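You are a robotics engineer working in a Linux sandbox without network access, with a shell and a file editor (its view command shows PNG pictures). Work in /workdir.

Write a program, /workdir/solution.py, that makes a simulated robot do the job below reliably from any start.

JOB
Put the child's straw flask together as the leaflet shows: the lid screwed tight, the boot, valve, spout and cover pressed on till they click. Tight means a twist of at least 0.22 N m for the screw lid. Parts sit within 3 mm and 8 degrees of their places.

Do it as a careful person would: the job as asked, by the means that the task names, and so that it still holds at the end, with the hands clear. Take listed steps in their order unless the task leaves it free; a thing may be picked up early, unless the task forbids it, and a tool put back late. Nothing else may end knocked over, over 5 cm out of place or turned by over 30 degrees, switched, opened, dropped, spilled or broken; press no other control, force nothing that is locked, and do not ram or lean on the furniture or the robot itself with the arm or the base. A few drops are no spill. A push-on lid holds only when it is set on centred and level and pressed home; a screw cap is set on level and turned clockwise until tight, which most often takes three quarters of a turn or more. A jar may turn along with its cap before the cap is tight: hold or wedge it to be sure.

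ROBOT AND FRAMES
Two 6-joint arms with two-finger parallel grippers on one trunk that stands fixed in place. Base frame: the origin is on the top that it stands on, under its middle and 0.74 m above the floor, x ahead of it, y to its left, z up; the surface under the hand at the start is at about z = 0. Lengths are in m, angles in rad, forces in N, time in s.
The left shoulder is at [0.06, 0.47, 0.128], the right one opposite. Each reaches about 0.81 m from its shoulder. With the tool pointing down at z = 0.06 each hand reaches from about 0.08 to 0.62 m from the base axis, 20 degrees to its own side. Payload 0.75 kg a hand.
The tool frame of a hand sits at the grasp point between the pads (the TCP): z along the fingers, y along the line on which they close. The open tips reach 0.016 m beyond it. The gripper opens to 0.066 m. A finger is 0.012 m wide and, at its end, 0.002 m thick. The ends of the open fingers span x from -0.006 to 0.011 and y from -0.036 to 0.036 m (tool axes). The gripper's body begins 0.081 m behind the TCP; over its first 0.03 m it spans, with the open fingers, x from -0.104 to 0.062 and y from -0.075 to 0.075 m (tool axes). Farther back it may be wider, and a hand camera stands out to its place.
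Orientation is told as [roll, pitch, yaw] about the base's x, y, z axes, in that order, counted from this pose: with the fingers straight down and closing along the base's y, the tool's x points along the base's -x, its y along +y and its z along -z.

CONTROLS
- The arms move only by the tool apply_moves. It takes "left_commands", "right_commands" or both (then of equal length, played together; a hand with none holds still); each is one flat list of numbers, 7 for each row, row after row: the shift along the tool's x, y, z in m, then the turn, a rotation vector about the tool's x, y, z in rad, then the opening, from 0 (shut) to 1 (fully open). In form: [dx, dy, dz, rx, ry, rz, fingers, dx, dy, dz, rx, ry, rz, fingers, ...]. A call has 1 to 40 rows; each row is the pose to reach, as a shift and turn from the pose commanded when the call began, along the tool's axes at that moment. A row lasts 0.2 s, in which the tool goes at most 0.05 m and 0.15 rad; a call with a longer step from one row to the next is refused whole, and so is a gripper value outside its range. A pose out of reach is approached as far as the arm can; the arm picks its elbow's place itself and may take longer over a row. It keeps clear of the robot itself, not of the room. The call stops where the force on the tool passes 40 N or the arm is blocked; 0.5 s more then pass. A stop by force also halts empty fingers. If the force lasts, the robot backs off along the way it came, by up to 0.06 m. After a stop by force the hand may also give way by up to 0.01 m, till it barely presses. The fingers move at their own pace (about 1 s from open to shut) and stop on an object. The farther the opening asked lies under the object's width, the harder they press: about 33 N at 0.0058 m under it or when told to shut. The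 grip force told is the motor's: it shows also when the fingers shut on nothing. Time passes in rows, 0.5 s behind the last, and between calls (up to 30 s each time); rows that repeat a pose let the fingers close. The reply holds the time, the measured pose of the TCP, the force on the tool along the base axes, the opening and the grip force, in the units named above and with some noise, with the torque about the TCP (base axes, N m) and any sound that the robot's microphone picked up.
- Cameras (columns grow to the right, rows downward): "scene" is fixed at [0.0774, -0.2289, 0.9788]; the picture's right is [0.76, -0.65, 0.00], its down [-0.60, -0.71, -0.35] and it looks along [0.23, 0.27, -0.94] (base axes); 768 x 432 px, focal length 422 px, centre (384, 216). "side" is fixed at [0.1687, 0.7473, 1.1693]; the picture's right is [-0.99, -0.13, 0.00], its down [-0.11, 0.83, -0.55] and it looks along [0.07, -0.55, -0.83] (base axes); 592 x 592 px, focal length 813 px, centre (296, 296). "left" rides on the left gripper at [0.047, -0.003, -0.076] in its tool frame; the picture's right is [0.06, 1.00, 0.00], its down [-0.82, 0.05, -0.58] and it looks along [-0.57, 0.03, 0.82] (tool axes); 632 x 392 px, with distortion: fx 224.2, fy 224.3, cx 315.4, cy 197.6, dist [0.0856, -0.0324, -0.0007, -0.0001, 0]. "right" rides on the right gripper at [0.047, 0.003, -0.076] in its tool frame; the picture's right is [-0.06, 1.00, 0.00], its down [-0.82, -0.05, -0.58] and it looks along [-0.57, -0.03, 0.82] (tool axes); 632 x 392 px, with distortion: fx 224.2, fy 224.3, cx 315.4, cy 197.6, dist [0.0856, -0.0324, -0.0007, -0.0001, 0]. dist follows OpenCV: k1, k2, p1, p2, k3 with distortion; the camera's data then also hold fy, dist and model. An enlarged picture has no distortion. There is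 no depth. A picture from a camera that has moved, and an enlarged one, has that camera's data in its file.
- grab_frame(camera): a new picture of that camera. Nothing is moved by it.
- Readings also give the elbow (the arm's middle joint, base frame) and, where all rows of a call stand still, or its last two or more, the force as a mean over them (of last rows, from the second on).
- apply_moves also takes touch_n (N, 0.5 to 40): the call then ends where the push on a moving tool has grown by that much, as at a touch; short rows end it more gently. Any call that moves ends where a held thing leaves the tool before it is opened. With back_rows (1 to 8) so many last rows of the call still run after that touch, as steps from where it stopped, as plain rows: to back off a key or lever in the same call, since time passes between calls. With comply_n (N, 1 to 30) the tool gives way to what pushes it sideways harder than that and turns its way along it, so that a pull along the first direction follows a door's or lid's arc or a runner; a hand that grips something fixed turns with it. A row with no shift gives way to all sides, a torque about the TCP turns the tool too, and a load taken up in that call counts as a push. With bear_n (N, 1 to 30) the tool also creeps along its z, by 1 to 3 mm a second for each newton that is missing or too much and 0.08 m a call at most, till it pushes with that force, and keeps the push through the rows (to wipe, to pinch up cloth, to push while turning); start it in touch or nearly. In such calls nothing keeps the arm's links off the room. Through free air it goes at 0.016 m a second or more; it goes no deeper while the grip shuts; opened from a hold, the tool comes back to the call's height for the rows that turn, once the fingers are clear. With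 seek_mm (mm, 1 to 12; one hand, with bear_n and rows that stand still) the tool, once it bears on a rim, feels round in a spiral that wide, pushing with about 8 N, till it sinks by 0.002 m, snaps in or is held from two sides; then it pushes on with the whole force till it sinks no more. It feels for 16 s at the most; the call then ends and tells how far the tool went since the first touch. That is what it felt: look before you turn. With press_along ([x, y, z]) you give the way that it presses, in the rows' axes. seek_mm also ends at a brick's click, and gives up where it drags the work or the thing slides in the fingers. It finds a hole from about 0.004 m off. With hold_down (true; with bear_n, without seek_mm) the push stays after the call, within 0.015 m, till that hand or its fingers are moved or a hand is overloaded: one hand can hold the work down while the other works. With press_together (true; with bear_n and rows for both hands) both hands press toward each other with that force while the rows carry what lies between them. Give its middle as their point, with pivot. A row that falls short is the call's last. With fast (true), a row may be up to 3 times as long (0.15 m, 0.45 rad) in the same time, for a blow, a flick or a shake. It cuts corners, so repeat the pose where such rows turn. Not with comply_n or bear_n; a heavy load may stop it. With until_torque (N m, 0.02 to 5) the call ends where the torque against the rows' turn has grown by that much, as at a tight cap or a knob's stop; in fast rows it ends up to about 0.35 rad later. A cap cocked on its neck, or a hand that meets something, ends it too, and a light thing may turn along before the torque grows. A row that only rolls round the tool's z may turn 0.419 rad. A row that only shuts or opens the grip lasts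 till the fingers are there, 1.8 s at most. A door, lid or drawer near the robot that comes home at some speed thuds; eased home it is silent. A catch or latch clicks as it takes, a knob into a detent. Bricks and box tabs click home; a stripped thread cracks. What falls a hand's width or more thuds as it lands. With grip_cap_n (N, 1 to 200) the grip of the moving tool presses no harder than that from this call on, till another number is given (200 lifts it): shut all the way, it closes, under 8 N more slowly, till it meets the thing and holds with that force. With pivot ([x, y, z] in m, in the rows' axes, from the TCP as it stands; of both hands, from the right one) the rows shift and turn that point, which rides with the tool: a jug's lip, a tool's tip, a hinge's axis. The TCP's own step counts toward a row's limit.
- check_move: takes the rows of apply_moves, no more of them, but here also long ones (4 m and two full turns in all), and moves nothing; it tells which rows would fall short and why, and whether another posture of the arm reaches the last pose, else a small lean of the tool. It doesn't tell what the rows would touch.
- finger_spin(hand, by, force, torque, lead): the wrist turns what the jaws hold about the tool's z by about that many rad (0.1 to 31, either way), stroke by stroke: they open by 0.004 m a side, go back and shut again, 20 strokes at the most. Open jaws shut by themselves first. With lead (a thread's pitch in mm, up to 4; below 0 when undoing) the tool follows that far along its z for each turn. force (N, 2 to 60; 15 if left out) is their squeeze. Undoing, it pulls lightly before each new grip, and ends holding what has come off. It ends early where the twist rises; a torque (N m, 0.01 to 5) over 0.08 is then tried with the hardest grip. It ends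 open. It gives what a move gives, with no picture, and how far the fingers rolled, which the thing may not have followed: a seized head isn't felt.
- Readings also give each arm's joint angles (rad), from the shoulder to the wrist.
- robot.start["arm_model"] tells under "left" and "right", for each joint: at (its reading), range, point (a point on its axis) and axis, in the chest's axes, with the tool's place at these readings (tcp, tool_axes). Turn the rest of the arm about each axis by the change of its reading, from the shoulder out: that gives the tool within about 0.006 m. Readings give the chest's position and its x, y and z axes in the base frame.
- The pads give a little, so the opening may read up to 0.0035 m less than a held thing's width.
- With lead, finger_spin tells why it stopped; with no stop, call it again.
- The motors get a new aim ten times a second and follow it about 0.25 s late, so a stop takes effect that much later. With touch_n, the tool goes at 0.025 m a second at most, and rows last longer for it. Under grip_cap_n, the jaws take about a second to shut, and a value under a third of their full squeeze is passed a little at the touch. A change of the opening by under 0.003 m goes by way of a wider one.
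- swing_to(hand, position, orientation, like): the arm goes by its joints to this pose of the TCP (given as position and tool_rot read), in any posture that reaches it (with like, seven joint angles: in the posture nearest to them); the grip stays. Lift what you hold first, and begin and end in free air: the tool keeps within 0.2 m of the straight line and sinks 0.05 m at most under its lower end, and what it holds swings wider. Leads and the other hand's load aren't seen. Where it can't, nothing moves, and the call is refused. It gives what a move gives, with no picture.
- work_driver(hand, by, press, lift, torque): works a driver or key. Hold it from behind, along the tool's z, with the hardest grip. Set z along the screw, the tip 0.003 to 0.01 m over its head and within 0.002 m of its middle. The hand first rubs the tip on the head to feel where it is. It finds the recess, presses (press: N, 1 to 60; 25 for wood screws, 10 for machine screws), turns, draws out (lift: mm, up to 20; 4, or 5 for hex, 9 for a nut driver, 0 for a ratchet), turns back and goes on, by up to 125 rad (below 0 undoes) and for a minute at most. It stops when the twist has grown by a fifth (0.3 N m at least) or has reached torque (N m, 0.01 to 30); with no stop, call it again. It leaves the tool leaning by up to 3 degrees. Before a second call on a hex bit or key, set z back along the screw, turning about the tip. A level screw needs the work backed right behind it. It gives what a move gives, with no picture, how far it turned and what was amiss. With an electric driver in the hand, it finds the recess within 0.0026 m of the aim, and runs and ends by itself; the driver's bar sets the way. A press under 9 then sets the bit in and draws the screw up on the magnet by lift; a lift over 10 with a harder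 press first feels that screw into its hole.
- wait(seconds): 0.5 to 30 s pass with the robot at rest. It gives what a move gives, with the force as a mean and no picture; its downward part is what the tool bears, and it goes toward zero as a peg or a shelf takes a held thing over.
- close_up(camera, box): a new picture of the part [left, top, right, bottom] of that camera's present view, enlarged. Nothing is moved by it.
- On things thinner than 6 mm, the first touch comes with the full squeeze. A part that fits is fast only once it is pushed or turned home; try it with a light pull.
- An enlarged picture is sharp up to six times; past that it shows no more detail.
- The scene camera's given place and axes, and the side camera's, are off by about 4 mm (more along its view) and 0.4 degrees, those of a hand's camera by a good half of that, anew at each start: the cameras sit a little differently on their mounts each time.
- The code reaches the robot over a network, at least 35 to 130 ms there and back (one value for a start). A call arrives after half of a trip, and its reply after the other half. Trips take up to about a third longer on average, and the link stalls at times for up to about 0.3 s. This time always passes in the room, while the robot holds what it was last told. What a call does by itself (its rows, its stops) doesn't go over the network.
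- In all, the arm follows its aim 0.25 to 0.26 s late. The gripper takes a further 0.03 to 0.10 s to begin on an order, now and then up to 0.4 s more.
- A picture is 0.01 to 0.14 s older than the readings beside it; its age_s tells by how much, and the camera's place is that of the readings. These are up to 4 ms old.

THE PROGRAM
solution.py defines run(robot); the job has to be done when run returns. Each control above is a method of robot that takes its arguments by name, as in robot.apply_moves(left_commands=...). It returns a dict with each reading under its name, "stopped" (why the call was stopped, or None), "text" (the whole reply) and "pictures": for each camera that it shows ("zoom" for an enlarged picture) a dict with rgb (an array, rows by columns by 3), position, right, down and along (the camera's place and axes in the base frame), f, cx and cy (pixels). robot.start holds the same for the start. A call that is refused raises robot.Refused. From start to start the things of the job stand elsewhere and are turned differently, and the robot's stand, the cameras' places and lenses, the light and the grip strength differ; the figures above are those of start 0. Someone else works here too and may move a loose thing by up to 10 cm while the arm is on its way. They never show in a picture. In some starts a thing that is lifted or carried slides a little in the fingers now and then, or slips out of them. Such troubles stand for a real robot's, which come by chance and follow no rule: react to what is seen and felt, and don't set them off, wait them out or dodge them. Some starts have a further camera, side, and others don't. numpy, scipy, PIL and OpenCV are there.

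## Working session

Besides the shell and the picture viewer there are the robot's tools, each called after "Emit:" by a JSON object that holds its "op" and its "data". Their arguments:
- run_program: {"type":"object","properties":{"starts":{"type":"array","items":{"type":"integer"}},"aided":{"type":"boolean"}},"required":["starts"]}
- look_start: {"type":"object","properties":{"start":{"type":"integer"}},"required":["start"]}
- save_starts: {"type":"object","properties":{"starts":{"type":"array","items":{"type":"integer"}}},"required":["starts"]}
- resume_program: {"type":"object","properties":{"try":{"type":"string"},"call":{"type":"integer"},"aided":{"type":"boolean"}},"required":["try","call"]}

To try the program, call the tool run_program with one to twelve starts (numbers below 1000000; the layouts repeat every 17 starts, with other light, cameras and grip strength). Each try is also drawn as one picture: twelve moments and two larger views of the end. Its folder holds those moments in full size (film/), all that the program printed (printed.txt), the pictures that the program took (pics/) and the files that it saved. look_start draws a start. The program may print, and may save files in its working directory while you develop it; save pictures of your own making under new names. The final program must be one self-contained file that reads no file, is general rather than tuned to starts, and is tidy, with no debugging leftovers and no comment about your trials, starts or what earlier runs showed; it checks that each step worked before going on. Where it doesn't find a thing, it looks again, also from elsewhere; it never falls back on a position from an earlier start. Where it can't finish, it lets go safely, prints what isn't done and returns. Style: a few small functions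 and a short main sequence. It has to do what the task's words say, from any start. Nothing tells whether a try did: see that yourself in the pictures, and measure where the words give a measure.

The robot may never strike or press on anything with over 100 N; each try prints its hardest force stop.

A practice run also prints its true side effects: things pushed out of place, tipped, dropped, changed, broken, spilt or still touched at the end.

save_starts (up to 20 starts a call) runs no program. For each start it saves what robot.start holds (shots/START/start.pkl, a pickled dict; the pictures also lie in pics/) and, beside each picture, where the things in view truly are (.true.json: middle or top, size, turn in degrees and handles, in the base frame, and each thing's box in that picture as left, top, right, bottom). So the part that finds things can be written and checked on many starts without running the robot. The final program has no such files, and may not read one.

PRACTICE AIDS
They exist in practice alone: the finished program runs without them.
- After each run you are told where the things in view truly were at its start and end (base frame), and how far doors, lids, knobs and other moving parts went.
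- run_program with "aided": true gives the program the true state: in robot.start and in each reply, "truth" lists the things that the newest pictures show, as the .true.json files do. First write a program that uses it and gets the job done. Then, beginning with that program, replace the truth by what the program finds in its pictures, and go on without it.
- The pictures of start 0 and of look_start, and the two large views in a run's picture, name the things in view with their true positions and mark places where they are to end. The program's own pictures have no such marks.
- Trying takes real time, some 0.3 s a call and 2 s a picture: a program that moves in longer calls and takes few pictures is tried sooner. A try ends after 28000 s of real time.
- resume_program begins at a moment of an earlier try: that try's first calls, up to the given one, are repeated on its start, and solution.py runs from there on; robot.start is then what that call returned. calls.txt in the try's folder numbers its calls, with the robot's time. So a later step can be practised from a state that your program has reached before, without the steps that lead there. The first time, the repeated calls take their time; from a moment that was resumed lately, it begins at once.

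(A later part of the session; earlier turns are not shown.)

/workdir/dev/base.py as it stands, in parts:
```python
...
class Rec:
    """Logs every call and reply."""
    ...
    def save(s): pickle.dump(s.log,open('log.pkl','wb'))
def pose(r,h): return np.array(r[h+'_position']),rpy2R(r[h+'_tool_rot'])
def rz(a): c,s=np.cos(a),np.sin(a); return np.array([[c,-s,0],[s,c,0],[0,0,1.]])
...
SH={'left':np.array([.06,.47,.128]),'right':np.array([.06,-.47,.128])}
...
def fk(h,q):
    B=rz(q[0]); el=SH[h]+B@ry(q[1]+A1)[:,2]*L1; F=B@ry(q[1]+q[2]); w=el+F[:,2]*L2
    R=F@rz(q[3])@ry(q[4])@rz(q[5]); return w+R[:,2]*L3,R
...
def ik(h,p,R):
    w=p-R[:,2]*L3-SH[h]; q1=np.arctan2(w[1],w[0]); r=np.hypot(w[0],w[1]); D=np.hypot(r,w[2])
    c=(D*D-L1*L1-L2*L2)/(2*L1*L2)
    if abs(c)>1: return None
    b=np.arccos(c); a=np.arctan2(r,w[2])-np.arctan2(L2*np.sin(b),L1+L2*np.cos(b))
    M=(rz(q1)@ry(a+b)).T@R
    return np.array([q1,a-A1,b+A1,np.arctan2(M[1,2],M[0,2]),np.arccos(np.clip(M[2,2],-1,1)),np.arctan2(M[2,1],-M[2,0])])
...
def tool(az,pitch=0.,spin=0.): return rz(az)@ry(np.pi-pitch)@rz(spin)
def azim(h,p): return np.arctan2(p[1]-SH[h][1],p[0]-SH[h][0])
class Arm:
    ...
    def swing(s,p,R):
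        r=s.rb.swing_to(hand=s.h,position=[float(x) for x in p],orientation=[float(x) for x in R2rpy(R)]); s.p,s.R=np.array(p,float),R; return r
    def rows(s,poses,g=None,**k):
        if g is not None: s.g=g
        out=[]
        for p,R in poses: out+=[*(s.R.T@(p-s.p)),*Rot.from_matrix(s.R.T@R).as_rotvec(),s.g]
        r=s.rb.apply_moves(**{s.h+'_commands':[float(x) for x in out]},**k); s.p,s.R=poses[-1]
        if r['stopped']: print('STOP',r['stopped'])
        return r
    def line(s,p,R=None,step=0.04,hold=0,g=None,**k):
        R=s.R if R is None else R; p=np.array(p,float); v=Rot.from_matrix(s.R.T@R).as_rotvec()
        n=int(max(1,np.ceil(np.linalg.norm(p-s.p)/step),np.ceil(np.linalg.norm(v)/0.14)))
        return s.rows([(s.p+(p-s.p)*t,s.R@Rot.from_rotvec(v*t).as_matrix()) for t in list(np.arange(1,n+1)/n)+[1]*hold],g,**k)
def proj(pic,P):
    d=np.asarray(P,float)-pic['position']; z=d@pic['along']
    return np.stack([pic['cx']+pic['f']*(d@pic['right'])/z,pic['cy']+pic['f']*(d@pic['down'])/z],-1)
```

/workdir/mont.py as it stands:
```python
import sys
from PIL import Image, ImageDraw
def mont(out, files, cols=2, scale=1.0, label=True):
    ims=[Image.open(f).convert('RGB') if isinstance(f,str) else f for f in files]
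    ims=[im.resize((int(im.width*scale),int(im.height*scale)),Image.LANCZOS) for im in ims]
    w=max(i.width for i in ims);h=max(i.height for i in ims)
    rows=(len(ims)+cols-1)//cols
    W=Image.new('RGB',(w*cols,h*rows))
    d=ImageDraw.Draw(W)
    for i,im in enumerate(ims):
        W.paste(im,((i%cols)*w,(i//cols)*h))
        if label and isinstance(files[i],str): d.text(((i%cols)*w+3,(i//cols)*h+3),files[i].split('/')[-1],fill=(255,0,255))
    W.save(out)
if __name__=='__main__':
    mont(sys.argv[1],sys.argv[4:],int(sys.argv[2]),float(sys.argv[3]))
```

Emit:
{"op": "run_program", "data": {"starts": [5,22,39]}}

```text
start 5: the program ran to its end; ended at 145 s after 64 calls; force stops 0; side effects: none; picture: runs/005_start5/film.png
truly, at the start (base frame, m): rubber flask boot middle [0.074, -0.323, 0.011], turned 82.0 degrees; carrying ring middle [0.092, 0.181, 0.005], turned -78.0 degrees; mouth seal middle [0.224, 0.136, 0.006], turned -130.0 degrees; drinking straw middle [0.284, -0.371, 0.07], turned 60.0 degrees; small steel flask middle [0.176, -0.219, 0.058], turned -20.0 degrees; screw lid middle [0.207, -0.088, 0.019], turned -15.0 degrees; air valve middle [0.312, -0.064, 0.006], turned 51.0 degrees; drinking spout middle [0.235, -0.284, 0.017], turned -113.0 degrees; spout cover middle [0.183, 0.009, 0.023], turned -170.0 degrees; photo frame middle [0.533, 0.361, 0.104], turned -78.0 degrees; round vase middle [0.51, -0.48, 0.095], turned -70.0 degrees; straw holder middle [0.284, -0.371, 0.018], turned -114.0 degrees; straw flask leaflet middle [0.469, -0.058, 0.133], turned -88.0 degrees; salt mill middle [0.52, 0.8, 0.09], turned -90.0 degrees
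truly, at the end (base frame, m): rubber flask boot middle [0.074, -0.323, 0.011], turned 82.0 degrees; carrying ring middle [0.092, 0.181, 0.005], turned -78.0 degrees; mouth seal middle [0.224, 0.136, 0.006], turned -130.0 degrees; drinking straw middle [0.284, -0.371, 0.07], turned 60.0 degrees; small steel flask middle [0.176, -0.219, 0.058], turned -20.0 degrees; screw lid middle [0.207, -0.088, 0.019], turned -15.0 degrees; air valve middle [0.312, -0.064, 0.006], turned 51.0 degrees; drinking spout middle [0.235, -0.284, 0.017], turned -113.0 degrees; spout cover middle [0.183, 0.009, 0.023], turned -170.0 degrees; straw holder middle [0.284, -0.371, 0.018], turned -114.0 degrees; straw flask leaflet middle [0.469, -0.058, 0.133], turned -88.0 degrees; photo frame middle [0.533, 0.361, 0.104], turned -78.0 degrees; round vase middle [0.51, -0.48, 0.095], turned -70.0 degrees; salt mill middle [0.52, 0.8, 0.09], turned -90.0 degrees
ight -0.04 0 [-0.0023 -0.0443  0.001  -0.0047 -0.0054 -0.0056] [-0.002  -0.0431  0.0006 -0.0027 -0.0063 -0.0052] [2.0, 5.6, 0.4]
right 0.04 2 [ 0.0016 -0.0013 -0.0163  0.007   0.0068  0.0007] [ 0.0009 -0.0023 -0.0137  0.007   0.0063 -0.    ] [-2.2, -5.5, -1.5]
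right -0.04 2 [-0.0008 -0.0417 -0.0025 -0.0047 -0.0035 -0.0021] [-0.0013 -0.0387 -0.0059 -0.0028 -0.0011 -0.0047] [2.6, 6.2, 0.7]
right -0.03 0 [ 0.0037 -0.027  -0.0158  0.0033  0.0039  0.0024] [ 0.0013 -0.0263 -0.0129  0.0032  0.0031  0.    ] [0.6, -0.5, -1.1]
right -0.02 0 [ 0.0009 -0.0158 -0.0115  0.0062 -0.0002 -0.0003] [ 0.0007 -0.0158 -0.0105  0.0061 -0.0002 -0.0004] [-0.2, -0.8, -1.2]
right -0.01 0 [ 0.0043 -0.0058 -0.0192  0.0011  0.0082  0.0027] [ 0.0033 -0.0057 -0.0181  0.0011  0.0089  0.0017] [-1.1, -3.3, -1.2]
right 0 0 [ 0.0054 -0.0037 -0.0123  0.      0.002   0.0033] [ 0.0022 -0.0071 -0.0059  0.     -0.0009  0.0022] [-1.8, -4.9, -0.9]
right 0.003 0 [ 0.0029 -0.0034 -0.0101  0.003   0.0025  0.0008] [ 0.0018 -0.0043 -0.0097  0.003   0.003   0.0017] [-0.6, -1.8, -0.9]
right 0.006 0 [ 0.0021 -0.0036 -0.0114  0.0039  0.002   0.0019] [ 0.0014 -0.0041 -0.0103  0.0039  0.0024  0.0012] [-1.7, -4.4, -1.4]
right 0.04 0 [ 0.0046 -0.0008 -0.0127  0.003   0.0028  0.0054] [ 0.0023 -0.0027 -0.0095  0.0028  0.0017  0.0011] [-2.3, -3.2, -1.1]
right -0.04 0 [-0.0024 -0.0293  0.0011 -0.0038 -0.0063 -0.0025] [-0.0017 -0.0284 -0.001  -0.0018 -0.0061 -0.0022] [3.2, 3.2, 1.0]
right 0.04 2 [ 0.0036  0.0014 -0.0157  0.0029  0.0068  0.0015] [ 0.0035  0.0011 -0.013   0.003   0.0063  0.0014] [-1.9, -2.4, -1.6]
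right -0.04 2 [-0.0029 -0.0298  0.0013 -0.0049 -0.0051 -0.0029] [-0.0023 -0.028  -0.0003 -0.0049 -0.0053 -0.0023] [3.5, 3.1, 1.0]
right -0.03 0 [ 0.001  -0.0178 -0.0099  0.0052  0.0038  0.0011] [ 0.0003 -0.0181 -0.0072  0.0051  0.0015  0.0025] [1.6, 0.3, -1.0]
right -0.02 0 [ 0.0031 -0.0081 -0.0123  0.0042  0.001   0.007 ] [ 0.004  -0.0067 -0.0111  0.0031  0.0004  0.0081] [-1.4, -0.6, -1.5]
right -0.01 0 [ 0.0033  0.0019 -0.0154  0.0021  0.0066  0.0018] [ 0.0004 -0.0004 -0.0113  0.0021  0.0018 -0.    ] [-2.9, -2.2, -2.3]
right 0 0 [ 0.0041 -0.0003 -0.0121  0.0021  0.0014  0.0059] [ 0.0048 -0.0002 -0.0106  0.0001  0.0018  0.0069] [-2.4, -2.7, -1.4]
right 0.003 0 [ 0.0035  0.0026 -0.0133  0.003   0.0047  0.0055] [ 0.0015  0.0016 -0.0119  0.003   0.0043  0.0035] [-1.7, -2.2, -0.6]
right 0.006 0 [ 0.0039  0.0021 -0.0142  0.002   0.0061  0.0054] [ 0.0023  0.0011 -0.0121  0.0019  0.005   0.0038] [-1.2, -2.3, -1.3]

start 22: the program ran to its end; ended at 144 s after 64 calls; force stops 0; side effects: none; picture: runs/005_start22/film.png
truly, at the start (base frame, m): rubber flask boot middle [0.074, -0.323, 0.011], turned 82.0 degrees; carrying ring middle [0.092, 0.181, 0.005], turned -78.0 degrees; mouth seal middle [0.224, 0.136, 0.006], turned -130.0 degrees; drinking straw middle [0.284, -0.371, 0.07], turned 60.0 degrees; small steel flask middle [0.176, -0.219, 0.058], turned -20.0 degrees; screw lid middle [0.207, -0.088, 0.019], turned -15.0 degrees; air valve middle [0.312, -0.064, 0.006], turned 51.0 degrees; drinking spout middle [0.235, -0.284, 0.017], turned -113.0 degrees; spout cover middle [0.183, 0.009, 0.023], turned -170.0 degrees; straw flask leaflet middle [0.469, -0.058, 0.133], turned -88.0 degrees; round vase middle [0.51, -0.48, 0.095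], turned -70.0 degrees; straw holder middle [0.284, -0.371, 0.018], turned -114.0 degrees; photo frame middle [0.533, 0.361, 0.104], turned -78.0 degrees
truly, at the end (base frame, m): rubber flask boot middle [0.074, -0.323, 0.011], turned 82.0 degrees; carrying ring middle [0.092, 0.181, 0.005], turned -78.0 degrees; mouth seal middle [0.224, 0.136, 0.006], turned -130.0 degrees; drinking straw middle [0.284, -0.371, 0.07], turned 60.0 degrees; small steel flask middle [0.176, -0.219, 0.058], turned -20.0 degrees; screw lid middle [0.207, -0.088, 0.019], turned -15.0 degrees; air valve middle [0.312, -0.064, 0.006], turned 51.0 degrees; drinking spout middle [0.235, -0.284, 0.017], turned -113.0 degrees; spout cover middle [0.183, 0.009, 0.023], turned -170.0 degrees; straw holder middle [0.284, -0.371, 0.018], turned -114.0 degrees; straw flask leaflet middle [0.469, -0.058, 0.133], turned -88.0 degrees; photo frame middle [0.533, 0.361, 0.104], turned -78.0 degrees; round vase middle [0.51, -0.48, 0.095], turned -70.0 degrees
ght -0.04 0 [-0.0038 -0.0436  0.0038 -0.0037 -0.0089 -0.0049] [-0.0025 -0.0412  0.0028 -0.0037 -0.0092 -0.0036] [2.5, 4.5, 1.0]
right 0.04 2 [ 0.003  -0.0061 -0.0088  0.0042  0.0001  0.0066] [ 0.0024 -0.0071 -0.0059  0.0041 -0.0019  0.006 ] [-1.4, -5.3, -1.7]
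right -0.04 2 [ 0.0032 -0.0452 -0.0015 -0.0066 -0.0007  0.0057] [ 0.0035 -0.0422 -0.0049 -0.0067  0.0017  0.006 ] [2.0, 6.1, 1.1]
right -0.03 0 [ 0.0051 -0.0329 -0.0092  0.0013  0.0042  0.0078] [ 0.0043 -0.0308 -0.0094  0.0012  0.0064  0.0078] [-1.3, -1.4, -2.2]
right -0.02 0 [ 0.0053 -0.0204 -0.0193  0.0023  0.0113  0.0088] [ 0.0041 -0.0202 -0.0176  0.0012  0.0113  0.0076] [-0.1, 0.1, -1.1]
right -0.01 0 [ 0.004  -0.0094 -0.0217  0.0012  0.0113  0.0073] [ 0.0039 -0.0098 -0.0195 -0.0008  0.0104  0.0072] [-1.1, -3.1, -1.7]
right 0 0 [ 0.0023 -0.0028 -0.015   0.0041  0.0058  0.0055] [ 0.001  -0.0062 -0.0098  0.0041  0.0039  0.0062] [-2.9, -5.0, -1.7]
right 0.003 0 [ 0.0033 -0.005  -0.0132  0.001   0.0072  0.0062] [ 0.0027 -0.0068 -0.0098  0.0011  0.0055  0.0076] [-2.1, -5.1, -2.3]
right 0.006 0 [ 0.0036 -0.0045 -0.011   0.004   0.0075  0.0085] [ 0.002  -0.0056 -0.0082  0.004   0.0058  0.0069] [-1.5, -5.7, -1.4]
right 0.04 0 [ 0.0031  0.0038 -0.0185  0.0008  0.0053  0.0021] [ 0.0012  0.0016 -0.0144  0.0018  0.0033  0.0021] [-1.8, -2.7, -1.6]
right -0.04 0 [-0.0096 -0.0336  0.003  -0.0017 -0.0061 -0.008 ] [-0.0072 -0.0311  0.0009 -0.0018 -0.0044 -0.0057] [2.6, 3.6, 1.2]
right 0.04 2 [ 0.0032  0.0007 -0.0172  0.0031  0.0109  0.0043] [ 0.0026 -0.0007 -0.014   0.0031  0.009   0.0036] [-1.3, -1.8, -1.2]
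right -0.04 2 [-0.     -0.0299  0.0004 -0.0049 -0.0039  0.0019] [-0.0009 -0.0275 -0.0029 -0.0029 -0.001   0.0007] [3.5, 3.5, 1.0]
right -0.03 0 [ 0.0065 -0.0167 -0.013   0.0001  0.0049  0.0092] [ 0.0056 -0.0161 -0.0103 -0.      0.0046  0.0083] [0.4, -0.7, -2.4]
right -0.02 0 [ 0.0041 -0.0064 -0.0181  0.0061  0.0103  0.0055] [ 0.0036 -0.0068 -0.0144  0.0041  0.0068  0.0073] [-1.8, -1.6, -1.7]
right -0.01 0 [ 0.0039  0.0021 -0.019   0.0041  0.0091  0.0031] [ 0.0022  0.0009 -0.0154  0.0041  0.0066  0.0015] [-1.6, -2.6, -2.1]
right 0 0 [ 0.0028 -0.0001 -0.0143  0.0071  0.0035  0.004 ] [ 0.003  -0.0009 -0.0118  0.0051  0.0037  0.0055] [-2.0, -2.0, -1.5]
right 0.003 0 [ 0.0049  0.0014 -0.0133  0.001   0.004   0.0072] [ 0.0051  0.0005 -0.0121  0.      0.0035  0.0075] [-1.3, -1.9, -0.5]
right 0.006 0 [ 0.0052  0.0019 -0.015   0.002   0.0071  0.0087] [ 0.0038  0.001  -0.014   0.002   0.007   0.0073] [-1.4, -1.5, -0.7]

start 39: the program ran to its end; ended at 144 s after 64 calls; force stops 0; side effects: none; picture: runs/005_start39/film.png
truly, at the start (base frame, m): rubber flask boot middle [0.074, -0.323, 0.011], turned 82.0 degrees; carrying ring middle [0.091, 0.181, 0.005], turned -78.0 degrees; mouth seal middle [0.224, 0.136, 0.006], turned -130.0 degrees; drinking straw middle [0.284, -0.371, 0.07], turned 60.0 degrees; small steel flask middle [0.176, -0.219, 0.058], turned -20.0 degrees; screw lid middle [0.207, -0.087, 0.019], turned -15.0 degrees; air valve middle [0.312, -0.064, 0.006], turned 51.0 degrees; drinking spout middle [0.235, -0.284, 0.017], turned -112.0 degrees; spout cover middle [0.183, 0.009, 0.023], turned -170.0 degrees; photo frame middle [0.533, 0.361, 0.104], turned -78.0 degrees; straw holder middle [0.284, -0.371, 0.018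], turned -114.0 degrees; round vase middle [0.51, -0.48, 0.095], turned -70.0 degrees; salt mill middle [0.52, 0.8, 0.09], turned -90.0 degrees; straw flask leaflet middle [0.469, -0.058, 0.133], turned -88.0 degrees
truly, at the end (base frame, m): rubber flask boot middle [0.074, -0.323, 0.011], turned 82.0 degrees; carrying ring middle [0.091, 0.181, 0.005], turned -78.0 degrees; mouth seal middle [0.224, 0.136, 0.006], turned -130.0 degrees; drinking straw middle [0.284, -0.371, 0.07], turned 60.0 degrees; small steel flask middle [0.176, -0.219, 0.058], turned -20.0 degrees; screw lid middle [0.207, -0.087, 0.019], turned -15.0 degrees; drinking spout middle [0.235, -0.284, 0.017], turned -112.0 degrees; spout cover middle [0.183, 0.009, 0.023], turned -170.0 degrees; straw holder middle [0.284, -0.371, 0.018], turned -114.0 degrees; straw flask leaflet middle [0.469, -0.058, 0.133], turned -88.0 degrees; photo frame middle [0.533, 0.361, 0.104], turned -78.0 degrees; round vase middle [0.51, -0.48, 0.095], turned -70.0 degrees; salt mill middle [0.52, 0.8, 0.09], turned -90.0 degrees
ht -0.04 0 [-0.0027 -0.0395 -0.0072 -0.0048  0.0009 -0.0062] [-0.0023 -0.0383 -0.0085 -0.0028  0.0011 -0.0058] [1.4, 6.4, 0.4]
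right 0.04 2 [ 0.0012 -0.0047 -0.0119  0.0068  0.004  -0.0018] [ 0.0007 -0.0063 -0.0084  0.0069  0.002  -0.0004] [-2.1, -5.5, -1.4]
right -0.04 2 [-0.0013 -0.0415 -0.0025 -0.0048 -0.0018 -0.0047] [-0.0006 -0.0383 -0.0062 -0.0048  0.0007 -0.0041] [0.9, 6.0, 1.1]
right -0.03 0 [ 0.0018 -0.0284 -0.0163  0.0052  0.0087  0.0004] [ 0.0017 -0.0264 -0.0161  0.0051  0.0085  0.0003] [-0.6, 0.6, -1.1]
right -0.02 0 [ 0.0011 -0.0179 -0.0082  0.0051 -0.0004  0.    ] [-0.0004 -0.0166 -0.0086  0.0051  0.0016 -0.0016] [-0.8, -3.9, -1.7]
right -0.01 0 [ 0.0017 -0.0073 -0.0097  0.0041  0.0001  0.0003] [ 0.0011 -0.0074 -0.0088  0.0041  0.0013 -0.0003] [-2.4, -5.2, -2.0]
right 0 0 [ 0.0013 -0.0011 -0.0161  0.004   0.0081 -0.0005] [ 0.0014 -0.005  -0.0112  0.002   0.0042 -0.0005] [-2.3, -5.6, -1.6]
right 0.003 0 [ 0.0018 -0.0015 -0.0157  0.005   0.0082 -0.0001] [ 0.0011 -0.0032 -0.0121  0.005   0.0063 -0.0009] [-0.1, -2.7, -1.4]
right 0.006 0 [ 0.0027 -0.0062 -0.008   0.0039  0.0012  0.0006] [ 0.002  -0.0079 -0.0047  0.0039 -0.0004 -0.0002] [-1.2, -4.7, -2.2]
right 0.04 0 [ 0.0003  0.0017 -0.0167  0.0048  0.0075 -0.0009] [ 0.0002 -0.0015 -0.0115  0.0027  0.0045 -0.0009] [-1.8, -3.1, -1.5]
right -0.04 0 [-0.0035 -0.0303 -0.0015 -0.0048 -0.0037 -0.0016] [-0.0025 -0.0263 -0.005  -0.0018 -0.0022 -0.    ] [2.4, 3.0, 0.0]
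right 0.04 2 [ 0.0017 -0.0014 -0.0137  0.0027  0.0046  0.0006] [ 0.001  -0.0022 -0.0114  0.0028  0.0041  0.0009] [-2.2, -3.0, -1.4]
right -0.04 2 [-0.003  -0.0296 -0.     -0.0018 -0.0039 -0.0035] [-0.0027 -0.0284 -0.0013 -0.0018 -0.0038 -0.0032] [2.9, 2.2, 0.7]
right -0.03 0 [ 0.0016 -0.0177 -0.0125  0.0002  0.0033  0.0024] [ 0.     -0.0175 -0.0097  0.0001  0.0022  0.0008] [-0.3, -2.1, -1.2]
right -0.02 0 [-0.0024 -0.0075 -0.0184  0.0082  0.0095  0.0007] [-0.0034 -0.007  -0.0149  0.0081  0.0075 -0.0002] [-1.0, -1.1, -1.4]
right -0.01 0 [ 0.0025  0.003  -0.0173  0.0021  0.0064 -0.001 ] [ 0.0008  0.0009 -0.0129  0.0021  0.0042 -0.0006] [-2.3, -2.6, -1.4]
right 0 0 [-0.0003  0.0022 -0.0168  0.005   0.0077 -0.0009] [-0.0003 -0.0015 -0.0102  0.002   0.0026 -0.0025] [-2.6, -3.0, -1.3]
right 0.003 0 [-0.0008  0.0012 -0.0128  0.005   0.0056 -0.003 ] [-0.0017  0.0004 -0.0116  0.005   0.0052 -0.0019] [-1.5, -0.8, -1.5]
right 0.006 0 [ 0.0025 -0.0007 -0.0138 -0.0001  0.0046  0.0013] [ 0.0012 -0.0021 -0.0106  0.0009  0.0028  0.0018] [-2.6, -2.7, -1.6]
```

```bash
cd /workdir; ls -ld --time-style=full-iso runs/005*/solution.py runs/005*/log.pkl; cat > solution.py <<'E'
import sys; sys.path.insert(0,'/workdir/dev')
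from base import *
np.set_printoptions(precision=4,suppress=True,linewidth=200)
def run(robot):
    rb=Rec(robot); so=sys.stdout; sys.stdout=open('out.txt','w')
    try: main(rb)
    finally: rb.save(); sys.stdout.close(); sys.stdout=so
def main(rb):
    h='right'; A=Arm(rb,h); p=np.array([.22,-.03,.2]); R=tool(azim(h,p)); A.swing(p,R)
    def st(tag,r):
        pm,Rm=pose(r,h); print(tag,(pm-A.p)*1000,(ik(h,A.p,A.R)-ik(h,pm,Rm))*1000,r[h+'_force'])
    for i in range(6): st('zero',A.line(p))
    for i in range(6):
        A.line(p+[0,0,.03]); st('down',A.line(p,hold=1))
    for i in range(6):
        A.line(p+[0,0,.03]); st('slow',A.line(p,hold=1,step=0.004))
    for i in range(6):
        st('onecall',A.rows([(p+[0,0,.03],R)]*3+[(p,R)]*3))
    for i in range(4):
        A.swing(p+[0,0,.03],R); st('swing',A.swing(p,R))
    A.line(p+[0,0,.03])
    for i in range(20): st('step',A.line(A.p-[0,0,.002]))
E
```

```text
-rw-r--r-- 1 agent agent 128640 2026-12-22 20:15:12.537717987 +0000 runs/005_start22/log.pkl
-rw-r--r-- 1 agent agent    816 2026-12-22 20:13:15.670120037 +0000 runs/005_start22/solution.py
-rw-r--r-- 1 agent agent 128755 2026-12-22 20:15:16.016661420 +0000 runs/005_start39/log.pkl
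-rw-r--r-- 1 agent agent    816 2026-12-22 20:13:16.858077327 +0000 runs/005_start39/solution.py
-rw-r--r-- 1 agent agent 128844 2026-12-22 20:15:04.911702803 +0000 runs/005_start5/log.pkl
-rw-r--r-- 1 agent agent    816 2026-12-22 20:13:14.261931490 +0000 runs/005_start5/solution.py
```

Emit:
{"op": "run_program", "data": {"starts": [5]}}

```text
start 5: the program ran to its end; ended at 71 s after 66 calls; force stops 0; side effects: none; picture: runs/006_start5/film.png
truly, at the start (base frame, m): rubber flask boot middle [0.074, -0.323, 0.011], turned 82.0 degrees; carrying ring middle [0.092, 0.181, 0.005], turned -78.0 degrees; mouth seal middle [0.224, 0.136, 0.006], turned -130.0 degrees; drinking straw middle [0.284, -0.371, 0.07], turned 60.0 degrees; small steel flask middle [0.176, -0.219, 0.058], turned -20.0 degrees; screw lid middle [0.207, -0.088, 0.019], turned -15.0 degrees; air valve middle [0.312, -0.064, 0.006], turned 51.0 degrees; drinking spout middle [0.235, -0.284, 0.017], turned -113.0 degrees; spout cover middle [0.183, 0.009, 0.023], turned -170.0 degrees; photo frame middle [0.533, 0.361, 0.104], turned -78.0 degrees; round vase middle [0.51, -0.48, 0.095], turned -70.0 degrees; straw holder middle [0.284, -0.371, 0.018], turned -114.0 degrees; straw flask leaflet middle [0.469, -0.058, 0.133], turned -88.0 degrees; salt mill middle [0.52, 0.8, 0.09], turned -90.0 degrees
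truly, at the end (base frame, m): rubber flask boot middle [0.074, -0.323, 0.011], turned 82.0 degrees; carrying ring middle [0.092, 0.181, 0.005], turned -78.0 degrees; mouth seal middle [0.224, 0.136, 0.006], turned -130.0 degrees; drinking straw middle [0.284, -0.371, 0.07], turned 60.0 degrees; small steel flask middle [0.176, -0.219, 0.058], turned -20.0 degrees; screw lid middle [0.207, -0.088, 0.019], turned -15.0 degrees; air valve middle [0.312, -0.064, 0.006], turned 51.0 degrees; drinking spout middle [0.235, -0.284, 0.017], turned -113.0 degrees; spout cover middle [0.183, 0.009, 0.023], turned -170.0 degrees; photo frame middle [0.533, 0.361, 0.104], turned -78.0 degrees; straw flask leaflet middle [0.469, -0.058, 0.133], turned -88.0 degrees; straw holder middle [0.284, -0.371, 0.018], turned -114.0 degrees; salt mill middle [0.52, 0.8, 0.09], turned -90.0 degrees
```

```bash
cd /workdir; cat runs/006*/out.txt
```

```text
zero [ 0.2 -3.2 -5.8] [  3.617   -5.5978 -10.771   -2.0132  -6.6303  -0.5318] [-3.2, -6.8, -1.1]
zero [ 0.2 -3.1 -5.8] [  3.5431  -4.3672 -12.6696  -2.0136  -3.9621  -0.6003] [-2.0, -5.5, -1.2]
zero [ 0.2 -2.9 -5.7] [  3.3962  -5.1396 -11.126   -2.0168  -4.733   -0.749 ] [-2.5, -5.6, -1.3]
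zero [ 0.2 -2.8 -5.7] [  3.3228  -5.5184 -10.5324  -2.0184  -4.9476  -0.8229] [-1.6, -5.3, -1.5]
zero [ 0.2 -2.6 -5.7] [ 3.1761 -6.2765 -9.344  -2.0215 -5.3776 -0.9707] [-2.1, -4.7, -1.4]
zero [ 0.2 -2.4 -5.6] [  3.0286  -5.4392 -10.2964  -2.0223  -3.2623  -1.1139] [-1.1, -4.5, -0.9]
down [ 0.9  0.2 -6.3] [  2.5071 -16.2109   4.2992  -1.9947  -7.0891   0.3583] [0.9, 2.4, 1.9]
down [ 0.6  0.1 -8.8] [  1.9836 -18.2581  -0.8678  -2.0044  -3.8739  -0.1593] [1.4, 3.7, 1.5]
down [ 0.6  0.3 -8.9] [  1.8384 -19.0075  -0.0187  -2.0078  -3.9734  -0.3048] [1.1, 3.7, 1.7]
down [ 0.5  0.5 -9.4] [  1.4755 -19.5637  -0.8083  -1.9699  -2.6308   1.3367] [1.2, 3.6, 2.4]
down [ 0.5  0.  -9.3] [  1.836  -20.1017   0.326   -1.9566  -6.2278   1.6907] [0.9, 3.5, 2.9]
down [ 0.4  0.5 -9.3] [  1.2755 -21.875    3.1281  -1.9713  -7.2555   1.1275] [0.7, 3.0, 1.8]
slow [ 0.5  0.9 -9. ] [  1.1853 -21.9652   4.3048  -1.9759  -6.3418   1.0389] [0.2, 2.1, 2.2]
slow [  0.4   0.6 -10.3] [  0.3717 -22.116    0.1753  -0.017   -4.0593  -0.6544] [1.8, 3.4, 1.7]
slow [ 0.3  0.7 -9.5] [  0.0904 -20.8459   0.8692   0.0016  -4.0233   0.0652] [0.6, 3.6, 1.5]
slow [ 0.4  0.8 -9.6] [  0.1946 -22.9796   3.8758   0.0565  -6.8961   2.172 ] [1.2, 3.2, 2.2]
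slow [ 0.5  1.  -9.2] [  0.2494 -23.1317   5.4676   0.0557  -7.3358   2.2269] [1.0, 3.1, 2.2]
slow [ 0.5  0.9 -9.3] [  0.3326 -21.9192   3.2327   0.0314  -5.3135   1.3088] [1.3, 4.1, 2.4]
onecall [  0.2   0.2 -10.8] [  0.229  -21.8665  -1.9226   0.0618  -4.2108   2.2065] [1.6, 4.5, 2.2]
onecall [ 0.3  0.8 -9.6] [ -0.0036 -22.8401   3.6552   0.0513  -6.815    1.9736] [1.1, 4.0, 2.1]
onecall [  0.2   0.7 -10.5] [ -0.1297 -22.1937  -0.369    0.048   -3.4373   1.8471] [2.2, 3.7, 2.8]
onecall [  0.3   0.3 -12.5] [  0.3531 -23.8079  -4.5598   0.0699  -1.6323   2.3307] [1.7, 4.8, 2.4]
onecall [  0.1   0.2 -11.8] [  0.0291 -23.227   -3.1446   0.0602  -3.6284   2.0064] [0.2, 4.4, 0.7]
onecall [  0.2   0.3 -11.8] [  0.1551 -23.7475  -2.3211   0.064   -3.9314   2.1326] [1.4, 4.5, 1.2]
swing [ 0.3  0.8 -8.9] [ -0.0036 -22.9454   6.1566   0.0513  -9.2111   1.9737] [1.5, 3.2, 1.6]
swing [ 0.3  1.  -8.6] [ -0.1477 -23.7618   8.4491   0.0476 -10.6873   1.8295] [1.2, 3.8, 2.5]
swing [ 0.1  0.9 -9.1] [ -0.4726 -23.8346   6.8788   0.0406 -10.0441   1.5042] [1.0, 3.8, 2.5]
swing [ 0.3  1.  -9.1] [ -0.1367 -23.6828   6.6561   0.0218  -8.9733   0.8391] [1.2, 4.2, 1.5]
step [-0.1 -0.4 -4.8] [ 0.0841 -9.0821 -1.8905  0.0172 -5.0274  1.0614] [-0.2, -0.3, 0.0]
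step [ 0.2  0.3 -4.2] [  0.1755 -11.1424   3.4181   0.0163  -6.2757   1.1526] [0.9, 1.7, 2.8]
step [ 0.4  0.6 -4.7] [  0.3554 -14.1964   6.5573   0.0215  -8.3609   1.3331] [0.8, 1.7, 3.1]
step [ 0.5  0.9 -4.7] [  0.337  -15.6361   8.8348   0.0212  -9.1987   1.3146] [0.6, 1.5, 1.4]
step [ 0.2  0.4 -7.4] [  0.0909 -16.172    0.5544   0.0438  -5.3824   2.0709] [0.7, 2.1, 2.3]
step [ 0.2  0.9 -7.2] [ -0.2688 -16.7008   2.0881   0.0327  -4.3873   1.7096] [1.3, 2.8, 2.6]
step [ 0.4  0.8 -8.8] [  0.207  -19.4623   1.0482   0.0274  -4.5859   1.1845] [1.0, 3.1, 2.9]
step [ 0.3  0.7 -8.2] [  0.0808 -19.2955   2.7895   0.0244  -6.494    1.0579] [0.5, 3.5, 2.9]
step [ 0.3  0.8 -8.6] [  0.0078 -21.3744   4.7105   0.0247  -8.3362   0.9847] [1.1, 3.1, 2.5]
step [ 0.4  1.  -8.9] [  0.0618 -22.3516   5.2524   0.026   -7.9008   1.0387] [1.0, 4.8, 2.1]
step [ 0.4  0.9 -9.6] [  0.1339 -21.9109   2.2121   0.0278  -5.3011   1.1107] [1.6, 4.6, 1.5]
step [  0.1   0.3 -11.2] [ -0.0295 -21.4378  -3.9331   0.0265  -2.6291   0.9469] [1.4, 4.0, 1.7]
step [  0.2   0.6 -11. ] [ -0.0475 -22.9819  -0.8228   0.026   -4.1953   0.9287] [1.9, 4.8, 1.5]
step [  0.    0.9 -10.1] [ -0.6702 -22.5643   1.5533   0.034   -4.989    1.3063] [1.9, 4.5, 1.5]
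step [  0.2   0.9 -10.7] [ -0.2752 -24.557    2.6673   0.0477  -6.1102   1.7017] [0.6, 3.9, 1.4]
step [  0.2   0.8 -11.5] [ -0.2048 -25.8889   2.0674   0.0532  -6.1784   1.772 ] [1.2, 4.2, 2.6]
step [  0.4   0.9 -10.7] [  0.1207 -25.1846   3.6556   0.0587  -6.4709   2.0974] [0.6, 3.4, 2.5]
step [ 0.3  1.  -9.8] [ -0.1477 -24.0432   4.8836   0.0475  -6.8403   1.8283] [1.7, 3.3, 1.9]
step [  0.2   0.6 -11.3] [ -0.0609 -25.7107   2.4447   0.0574  -6.734    1.9149] [2.1, 3.0, 2.0]
step [  0.3   0.8 -11.1] [ -0.0053 -25.1893   2.3228   0.0552  -5.1334   1.9701] [1.5, 3.9, 1.3]
```

```bash
cd /workdir; cat > solution.py <<'E'
import sys,os; sys.path.insert(0,'/workdir/dev')
from base import *
np.set_printoptions(precision=4,suppress=True,linewidth=200)
def run(robot):
    rb=Rec(robot); so=sys.stdout; sys.stdout=open('out.txt','w')
    s=int(os.getcwd().split('start')[-1])
    try: ident(rb,s) if s>16 else geom(rb,s)
    finally: rb.save(); sys.stdout.close(); sys.stdout=so
def ident(rb,s):
    rng=np.random.default_rng(s); D=[]
    for h in ('right','left'):
        A=Arm(rb,h); sg=1 if h=='left' else -1
        for p,pt in (([.22,.0,.16],0),([.2,.25,.16],0),([.22,.02,.2],0.6)):
            p=np.array(p)*[1,sg,1]; R=tool(azim(h,p),pt); A.swing(p,R); q0=ik(h,p,R); q=q0.copy()
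            for i in range(36):
                if i%3==0: q=q0+rng.uniform(-1,1,6)*[.02,.04,.04,.03,.03,.03]
                else: q=q+rng.uniform(-1,1,6)*[.005,.012,.008,.006,.008,.006]
                r=A.line(*fk(h,q),hold=1); D.append((h,q.copy(),r))
        A.swing([.3,.45*sg,.27],tool(0))
    pickle.dump(D,open('ident.pkl','wb'))
def geom(rb,s):
    T={t['name']:t for t in rb.start['truth']}
    arms={h:Arm(rb,h) for h in('left','right')}
    for h,sg in(('left',1),('right',-1)): arms[h].swing([.3,.47*sg,.3],tool(0))
    T.update({t['name']:t for t in rb.grab_frame(camera='scene')['truth']})
    names=['rubber flask boot','carrying ring','mouth seal','drinking straw','small steel flask','screw lid','air valve','drinking spout','spout cover']
    meta=[]
    for n in names:
        t=T[n]; c=np.array(t['centre'])
        for h in('left','right'):
            A=arms[h]; az=azim(h,c); u=rz(az)[:,0]; moved=False
            for pt in (0,0.45,0.85):
                R=tool(az,pt); top=t['foot_top_z'][1]
                dist=max(0.135,t['size'][2]*0.5+0.125)
                ang=pt+0.30; cam=c-dist*(u*np.sin(ang)+np.array([0,0,-np.cos(ang)]))
                p=cam-R@[0.047,0,-0.076]
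                q=ik(h,p,R)
                if q is None or np.hypot(*(p-SH[h])[:2])<0.2+0.15*pt or q[4]<0.15 or q[2]<0.6: continue
                pts=np.array([p+R@[x,y,z] for x,y,z in [(0,0,.016),(0,.036,.016),(0,-.036,.016),(0,.055,-.04),(0,-.055,-.04),(.062,0,-.081),(0,.075,-.081),(0,-.075,-.081),(-.11,0,-.081),(.062,0,-.11),(0,0,-.2)]])
                ok=pts[:,2].min()>0.025 and np.hypot(pts[:,0],pts[:,1]).min()>0.08
                for m,o in T.items():
                    if m==n: continue
                    if 'leaflet' in m: ok&=not np.any(pts[:,0]>o['centre'][0]-.13+0.6*pts[:,2])
                    else: ok&=not np.any((np.hypot(*(pts[:,:2]-o['centre'][:2]).T)<o['size'][0]/2+0.04)&(pts[:,2]<o['foot_top_z'][1]+0.03))
                if not ok: continue
                up=np.array([p[0],p[1],max(0.19,p[2])])
                if ik(h,up,R) is None: continue
                A.line([*A.p[:2],max(A.p[2],0.19)]); A.swing(up,R); A.line(p,hold=2); moved=True
                pic=rb.grab_frame(camera=h)['pictures'][h]; uv=proj(pic,c)
                half=max(t['size'][0] if n!='carrying ring' else .07,t['size'][2]*np.sin(ang)*.75+.02)/dist*224*.5+28
                rb.close_up(camera=h,box=[int(max(0,uv[0]-half*1.6)),int(max(0,uv[1]-half)),int(uv[0]+half*1.6),int(uv[1]+half)])
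                meta.append((n,h,pt,len(rb.log)-1,t)); print(n,h,pt,len(rb.log)-1,uv)
            if moved: A.line([*A.p[:2],max(A.p[2],0.2)]); A.swing([.3,.47*(1 if h=='left' else -1),.3],tool(0))
    pickle.dump(meta,open('meta.pkl','wb'))
    L,Rr=arms['left'],arms['right']
    p=np.array([.2,-.08,.2]); Rr.swing(p,tool(azim('right',p)))
    p=np.array([.2,.12,.2]); L.swing(p,tool(azim('left',p),1.1))
    for sp in (0,1.57,3.0):
        Rr.swing(Rr.p,tool(azim('right',Rr.p),0,sp)); rb.close_up(camera='left',box=[150,40,480,300])
E
```

```text
(no output)
```

Emit:
{"op": "run_program", "data": {"starts": [7,10,19,38], "aided": true}}

```text
start 7: the program ran to its end; ended at 170 s after 151 calls; force stops 0; side effects: none; picture: runs/007_start7/film.png
truly, at the start (base frame, m): rubber flask boot middle [0.416, -0.168, 0.011], turned 33.0 degrees; carrying ring middle [0.256, 0.295, 0.005], turned -106.0 degrees; mouth seal middle [0.373, 0.141, 0.006], turned 86.0 degrees; drinking straw middle [0.37, -0.302, 0.07], turned 67.0 degrees; small steel flask middle [0.218, 0.096, 0.058], turned -160.0 degrees; screw lid middle [0.271, -0.166, 0.019], turned -74.0 degrees; air valve middle [0.346, -0.075, 0.006], turned -7.0 degrees; drinking spout middle [0.317, 0.007, 0.017], turned 98.0 degrees; spout cover middle [0.175, -0.226, 0.023], turned -57.0 degrees; straw holder middle [0.37, -0.302, 0.018], turned -107.0 degrees; straw flask leaflet middle [0.589, -0.083, 0.133], turned -90.0 degrees; round vase middle [0.61, -0.43, 0.095], turned -70.0 degrees; photo frame middle [0.633, 0.411, 0.104], turned -78.0 degrees
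truly, at the end (base frame, m): rubber flask boot middle [0.416, -0.168, 0.011], turned 33.0 degrees; carrying ring middle [0.256, 0.295, 0.005], turned -106.0 degrees; mouth seal middle [0.373, 0.141, 0.006], turned 86.0 degrees; drinking straw middle [0.37, -0.302, 0.07], turned 67.0 degrees; small steel flask middle [0.218, 0.096, 0.058], turned -160.0 degrees; screw lid middle [0.271, -0.166, 0.019], turned -74.0 degrees; air valve middle [0.346, -0.075, 0.006], turned -7.0 degrees; drinking spout middle [0.317, 0.007, 0.017], turned 98.0 degrees; spout cover middle [0.175, -0.226, 0.023], turned -57.0 degrees; straw holder middle [0.37, -0.302, 0.018], turned -107.0 degrees; straw flask leaflet middle [0.589, -0.083, 0.133], turned -90.0 degrees

start 10: the program ran to its end; ended at 128 s after 126 calls; force stops 0; side effects: none; picture: runs/007_start10/film.png
truly, at the start (base frame, m): rubber flask boot middle [0.326, -0.131, 0.011], turned -61.0 degrees; carrying ring middle [0.197, 0.241, 0.005], turned 84.0 degrees; mouth seal middle [0.417, 0.24, 0.006], turned -151.0 degrees; drinking straw middle [0.284, -0.339, 0.07], turned 121.0 degrees; small steel flask middle [0.371, 0.098, 0.058], turned -110.0 degrees; screw lid middle [0.273, 0.141, 0.019], turned 109.0 degrees; air valve middle [0.356, -0.018, 0.006], turned -136.0 degrees; drinking spout middle [0.204, 0.109, 0.017], turned -144.0 degrees; spout cover middle [0.144, -0.085, 0.023], turned -160.0 degrees; straw holder middle [0.284, -0.339, 0.018], turned -53.0 degrees; straw flask leaflet middle [0.592, 0.1, 0.133], turned -85.0 degrees; round vase middle [0.61, -0.38, 0.095], turned -70.0 degrees
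truly, at the end (base frame, m): rubber flask boot middle [0.326, -0.131, 0.011], turned -61.0 degrees; carrying ring middle [0.197, 0.241, 0.005], turned 84.0 degrees; mouth seal middle [0.417, 0.24, 0.006], turned -151.0 degrees; drinking straw middle [0.284, -0.339, 0.07], turned 121.0 degrees; small steel flask middle [0.371, 0.098, 0.058], turned -110.0 degrees; screw lid middle [0.273, 0.141, 0.019], turned 109.0 degrees; air valve middle [0.356, -0.018, 0.006], turned -136.0 degrees; drinking spout middle [0.204, 0.109, 0.017], turned -144.0 degrees; spout cover middle [0.144, -0.085, 0.023], turned -160.0 degrees; straw holder middle [0.284, -0.339, 0.018], turned -53.0 degrees; straw flask leaflet middle [0.592, 0.1, 0.133], turned -85.0 degrees

start 19: the program ran to its end; ended at 222 s after 224 calls; force stops 0; side effects: none; picture: runs/007_start19/film.png
truly, at the start (base frame, m): rubber flask boot middle [0.209, 0.081, 0.011], turned 7.0 degrees; carrying ring middle [0.229, 0.339, 0.005], turned -152.0 degrees; mouth seal middle [0.126, 0.164, 0.006], turned -39.0 degrees; drinking straw middle [0.248, -0.361, 0.07], turned 52.0 degrees; small steel flask middle [0.097, 0.286, 0.058], turned -39.0 degrees; screw lid middle [0.239, -0.256, 0.019], turned -59.0 degrees; air valve middle [0.193, -0.034, 0.006], turned 175.0 degrees; drinking spout middle [0.228, -0.013, 0.017], turned 175.0 degrees; spout cover middle [0.081, -0.275, 0.023], turned 15.0 degrees; photo frame middle [0.533, 0.461, 0.104], turned -78.0 degrees; straw flask leaflet middle [0.432, 0.091, 0.133], turned -95.0 degrees; straw holder middle [0.248, -0.361, 0.018], turned -122.0 degrees
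truly, at the end (base frame, m): rubber flask boot middle [0.209, 0.081, 0.011], turned 7.0 degrees; carrying ring middle [0.229, 0.339, 0.005], turned -152.0 degrees; mouth seal middle [0.126, 0.164, 0.006], turned -39.0 degrees; drinking straw middle [0.248, -0.361, 0.07], turned 52.0 degrees; small steel flask middle [0.097, 0.286, 0.058], turned -39.0 degrees; screw lid middle [0.239, -0.256, 0.019], turned -59.0 degrees; air valve middle [0.193, -0.034, 0.006], turned 175.0 degrees; drinking spout middle [0.228, -0.013, 0.017], turned 175.0 degrees; spout cover middle [0.081, -0.275, 0.023], turned 15.0 degrees; straw holder middle [0.248, -0.361, 0.018], turned -122.0 degrees; photo frame middle [0.533, 0.461, 0.104], turned -78.0 degrees; round vase middle [0.51, -0.38, 0.095], turned -70.0 degrees; straw flask leaflet middle [0.432, 0.091, 0.133], turned -95.0 degrees

start 38: the program ran to its end; ended at 233 s after 224 calls; force stops 0; side effects: none; picture: runs/007_start38/film.png
truly, at the start (base frame, m): rubber flask boot middle [0.225, -0.16, 0.011], turned 138.0 degrees; carrying ring middle [0.235, 0.308, 0.005], turned 41.0 degrees; mouth seal middle [0.248, -0.069, 0.006], turned -156.0 degrees; drinking straw middle [0.232, -0.423, 0.07], turned 116.0 degrees; small steel flask middle [0.234, 0.081, 0.058], turned -167.0 degrees; screw lid middle [0.035, -0.2, 0.019], turned -136.0 degrees; air valve middle [0.316, -0.165, 0.006], turned -135.0 degrees; drinking spout middle [0.303, 0.041, 0.017], turned -102.0 degrees; spout cover middle [0.262, -0.271, 0.023], turned -25.0 degrees; photo frame middle [0.583, 0.361, 0.104], turned -78.0 degrees; straw holder middle [0.232, -0.426, 0.018], turned -59.0 degrees; straw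 flask leaflet middle [0.5, -0.041, 0.133], turned -85.0 degrees; round vase middle [0.56, -0.48, 0.095], turned -70.0 degrees; salt mill middle [0.57, 0.8, 0.09], turned -90.0 degrees
truly, at the end (base frame, m): rubber flask boot middle [0.225, -0.16, 0.011], turned 138.0 degrees; carrying ring middle [0.235, 0.308, 0.005], turned 41.0 degrees; mouth seal middle [0.248, -0.069, 0.006], turned -156.0 degrees; drinking straw middle [0.232, -0.423, 0.07], turned 116.0 degrees; small steel flask middle [0.234, 0.081, 0.058], turned -167.0 degrees; screw lid middle [0.035, -0.2, 0.019], turned -136.0 degrees; air valve middle [0.316, -0.165, 0.006], turned -135.0 degrees; drinking spout middle [0.303, 0.041, 0.017], turned -102.0 degrees; spout cover middle [0.262, -0.271, 0.023], turned -25.0 degrees; straw holder middle [0.232, -0.426, 0.018], turned -59.0 degrees; round vase middle [0.56, -0.48, 0.095], turned -70.0 degrees; photo frame middle [0.583, 0.361, 0.104], turned -78.0 degrees
```

```bash
cd /workdir; cat runs/007_start7/out.txt runs/007_start10/out.txt | awk '{printf "%s; ", $0}'
```

```text
rubber flask boot left 0.85 8 [315.2092 136.7399]; rubber flask boot right 0 15 [314.8073 124.3297]; rubber flask boot right 0.45 20 [313.9201 124.5919]; carrying ring left 0 27 [318.7467 125.5259]; mouth seal left 0 34 [317.3057 126.8732]; mouth seal left 0.45 39 [317.7521 128.4914]; mouth seal left 0.85 44 [318.0954 126.3177]; drinking straw right 0 51 [316.1226 126.3995]; drinking straw right 0.45 56 [316.645  127.5444]; small steel flask left 0 63 [314.9719 126.6981]; small steel flask left 0.45 68 [316.2374 126.5824]; small steel flask right 0.45 75 [317.3058 127.3099]; screw lid left 0.85 82 [315.2807 136.6071]; screw lid right 0 89 [314.2061 124.057 ]; screw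 lid right 0.45 94 [315.708  126.0884]; air valve left 0.45 101 [316.0029 132.0073]; air valve right 0 108 [315.8599 125.6734]; air valve right 0.45 113 [316.2025 129.4044]; drinking spout left 0 120 [317.3647 139.833 ]; drinking spout right 0.45 127 [314.6054 128.7564]; spout cover left 0.85 134 [314.7635 135.5276]; spout cover right 0 141 [315.9893 121.222 ]; rubber flask boot left 0.45 8 [314.9268 158.5591]; rubber flask boot left 0.85 13 [317.4819 136.0048]; rubber flask boot right 0 20 [315.9201 125.6294]; rubber flask boot right 0.45 25 [313.6724 127.741 ]; rubber flask boot right 0.85 30 [312.0044 127.8275]; carrying ring left 0 37 [317.9091 127.0014]; mouth seal left 0 44 [315.0075 130.8905]; mouth seal left 0.45 49 [316.255  129.2973]; mouth seal left 0.85 54 [318.2066 125.7569]; drinking straw right 0 61 [316.8771 126.2414]; small steel flask left 0 68 [314.468  128.2273]; small steel flask left 0.45 73 [315.3046 129.6771]; small steel flask right 0.45 80 [317.388  136.6127]; small steel flask right 0.85 85 [315.2022 133.3945]; screw lid left 0 92 [315.8564 128.7132]; air valve right 0.45 99 [315.5724 128.0584]; spout cover right 0 106 [315.6491 124.2774]; spout cover right 0.45 111 [313.7743 125.3654]; spout cover right 0.85 116 [314.8264 124.953 ]; 
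```

```bash
cd /workdir; P=runs/007_start7/pics; Q=runs/007_start10/pics; python3 mont.py tmp/a.png 3 0.9 $P/008_zoom.png $P/020_zoom.png $P/027_zoom.png $P/044_zoom.png $P/056_zoom.png $Q/085_zoom.png $P/082_zoom.png $P/094_zoom.png $P/113_zoom.png $P/127_zoom.png $Q/116_zoom.png $P/063_zoom.png $(ls $P/*zoom.png | tail -3)
```

```text
Traceback (most recent call last):
  File "/workdir/mont.py", line 15, in <module>
    mont(sys.argv[1],sys.argv[4:],int(sys.argv[2]),float(sys.argv[3]))
    ~~~~^^^^^^^^^^^^^^^^^^^^^^^^^^^^^^^^^^^^^^^^^^^^^^^^^^^^^^^^^^^^^^
  File "/workdir/mont.py", line 4, in mont
    ims=[Image.open(f).convert('RGB') if isinstance(f,str) else f for f in files]
         ~~~~~~~~~~^^^
    fp = builtins.open(filename, "rb")
FileNotFoundError: [Errno 2] No such file or directory: 'runs/007_start7/pics/020_zoom.png'
```

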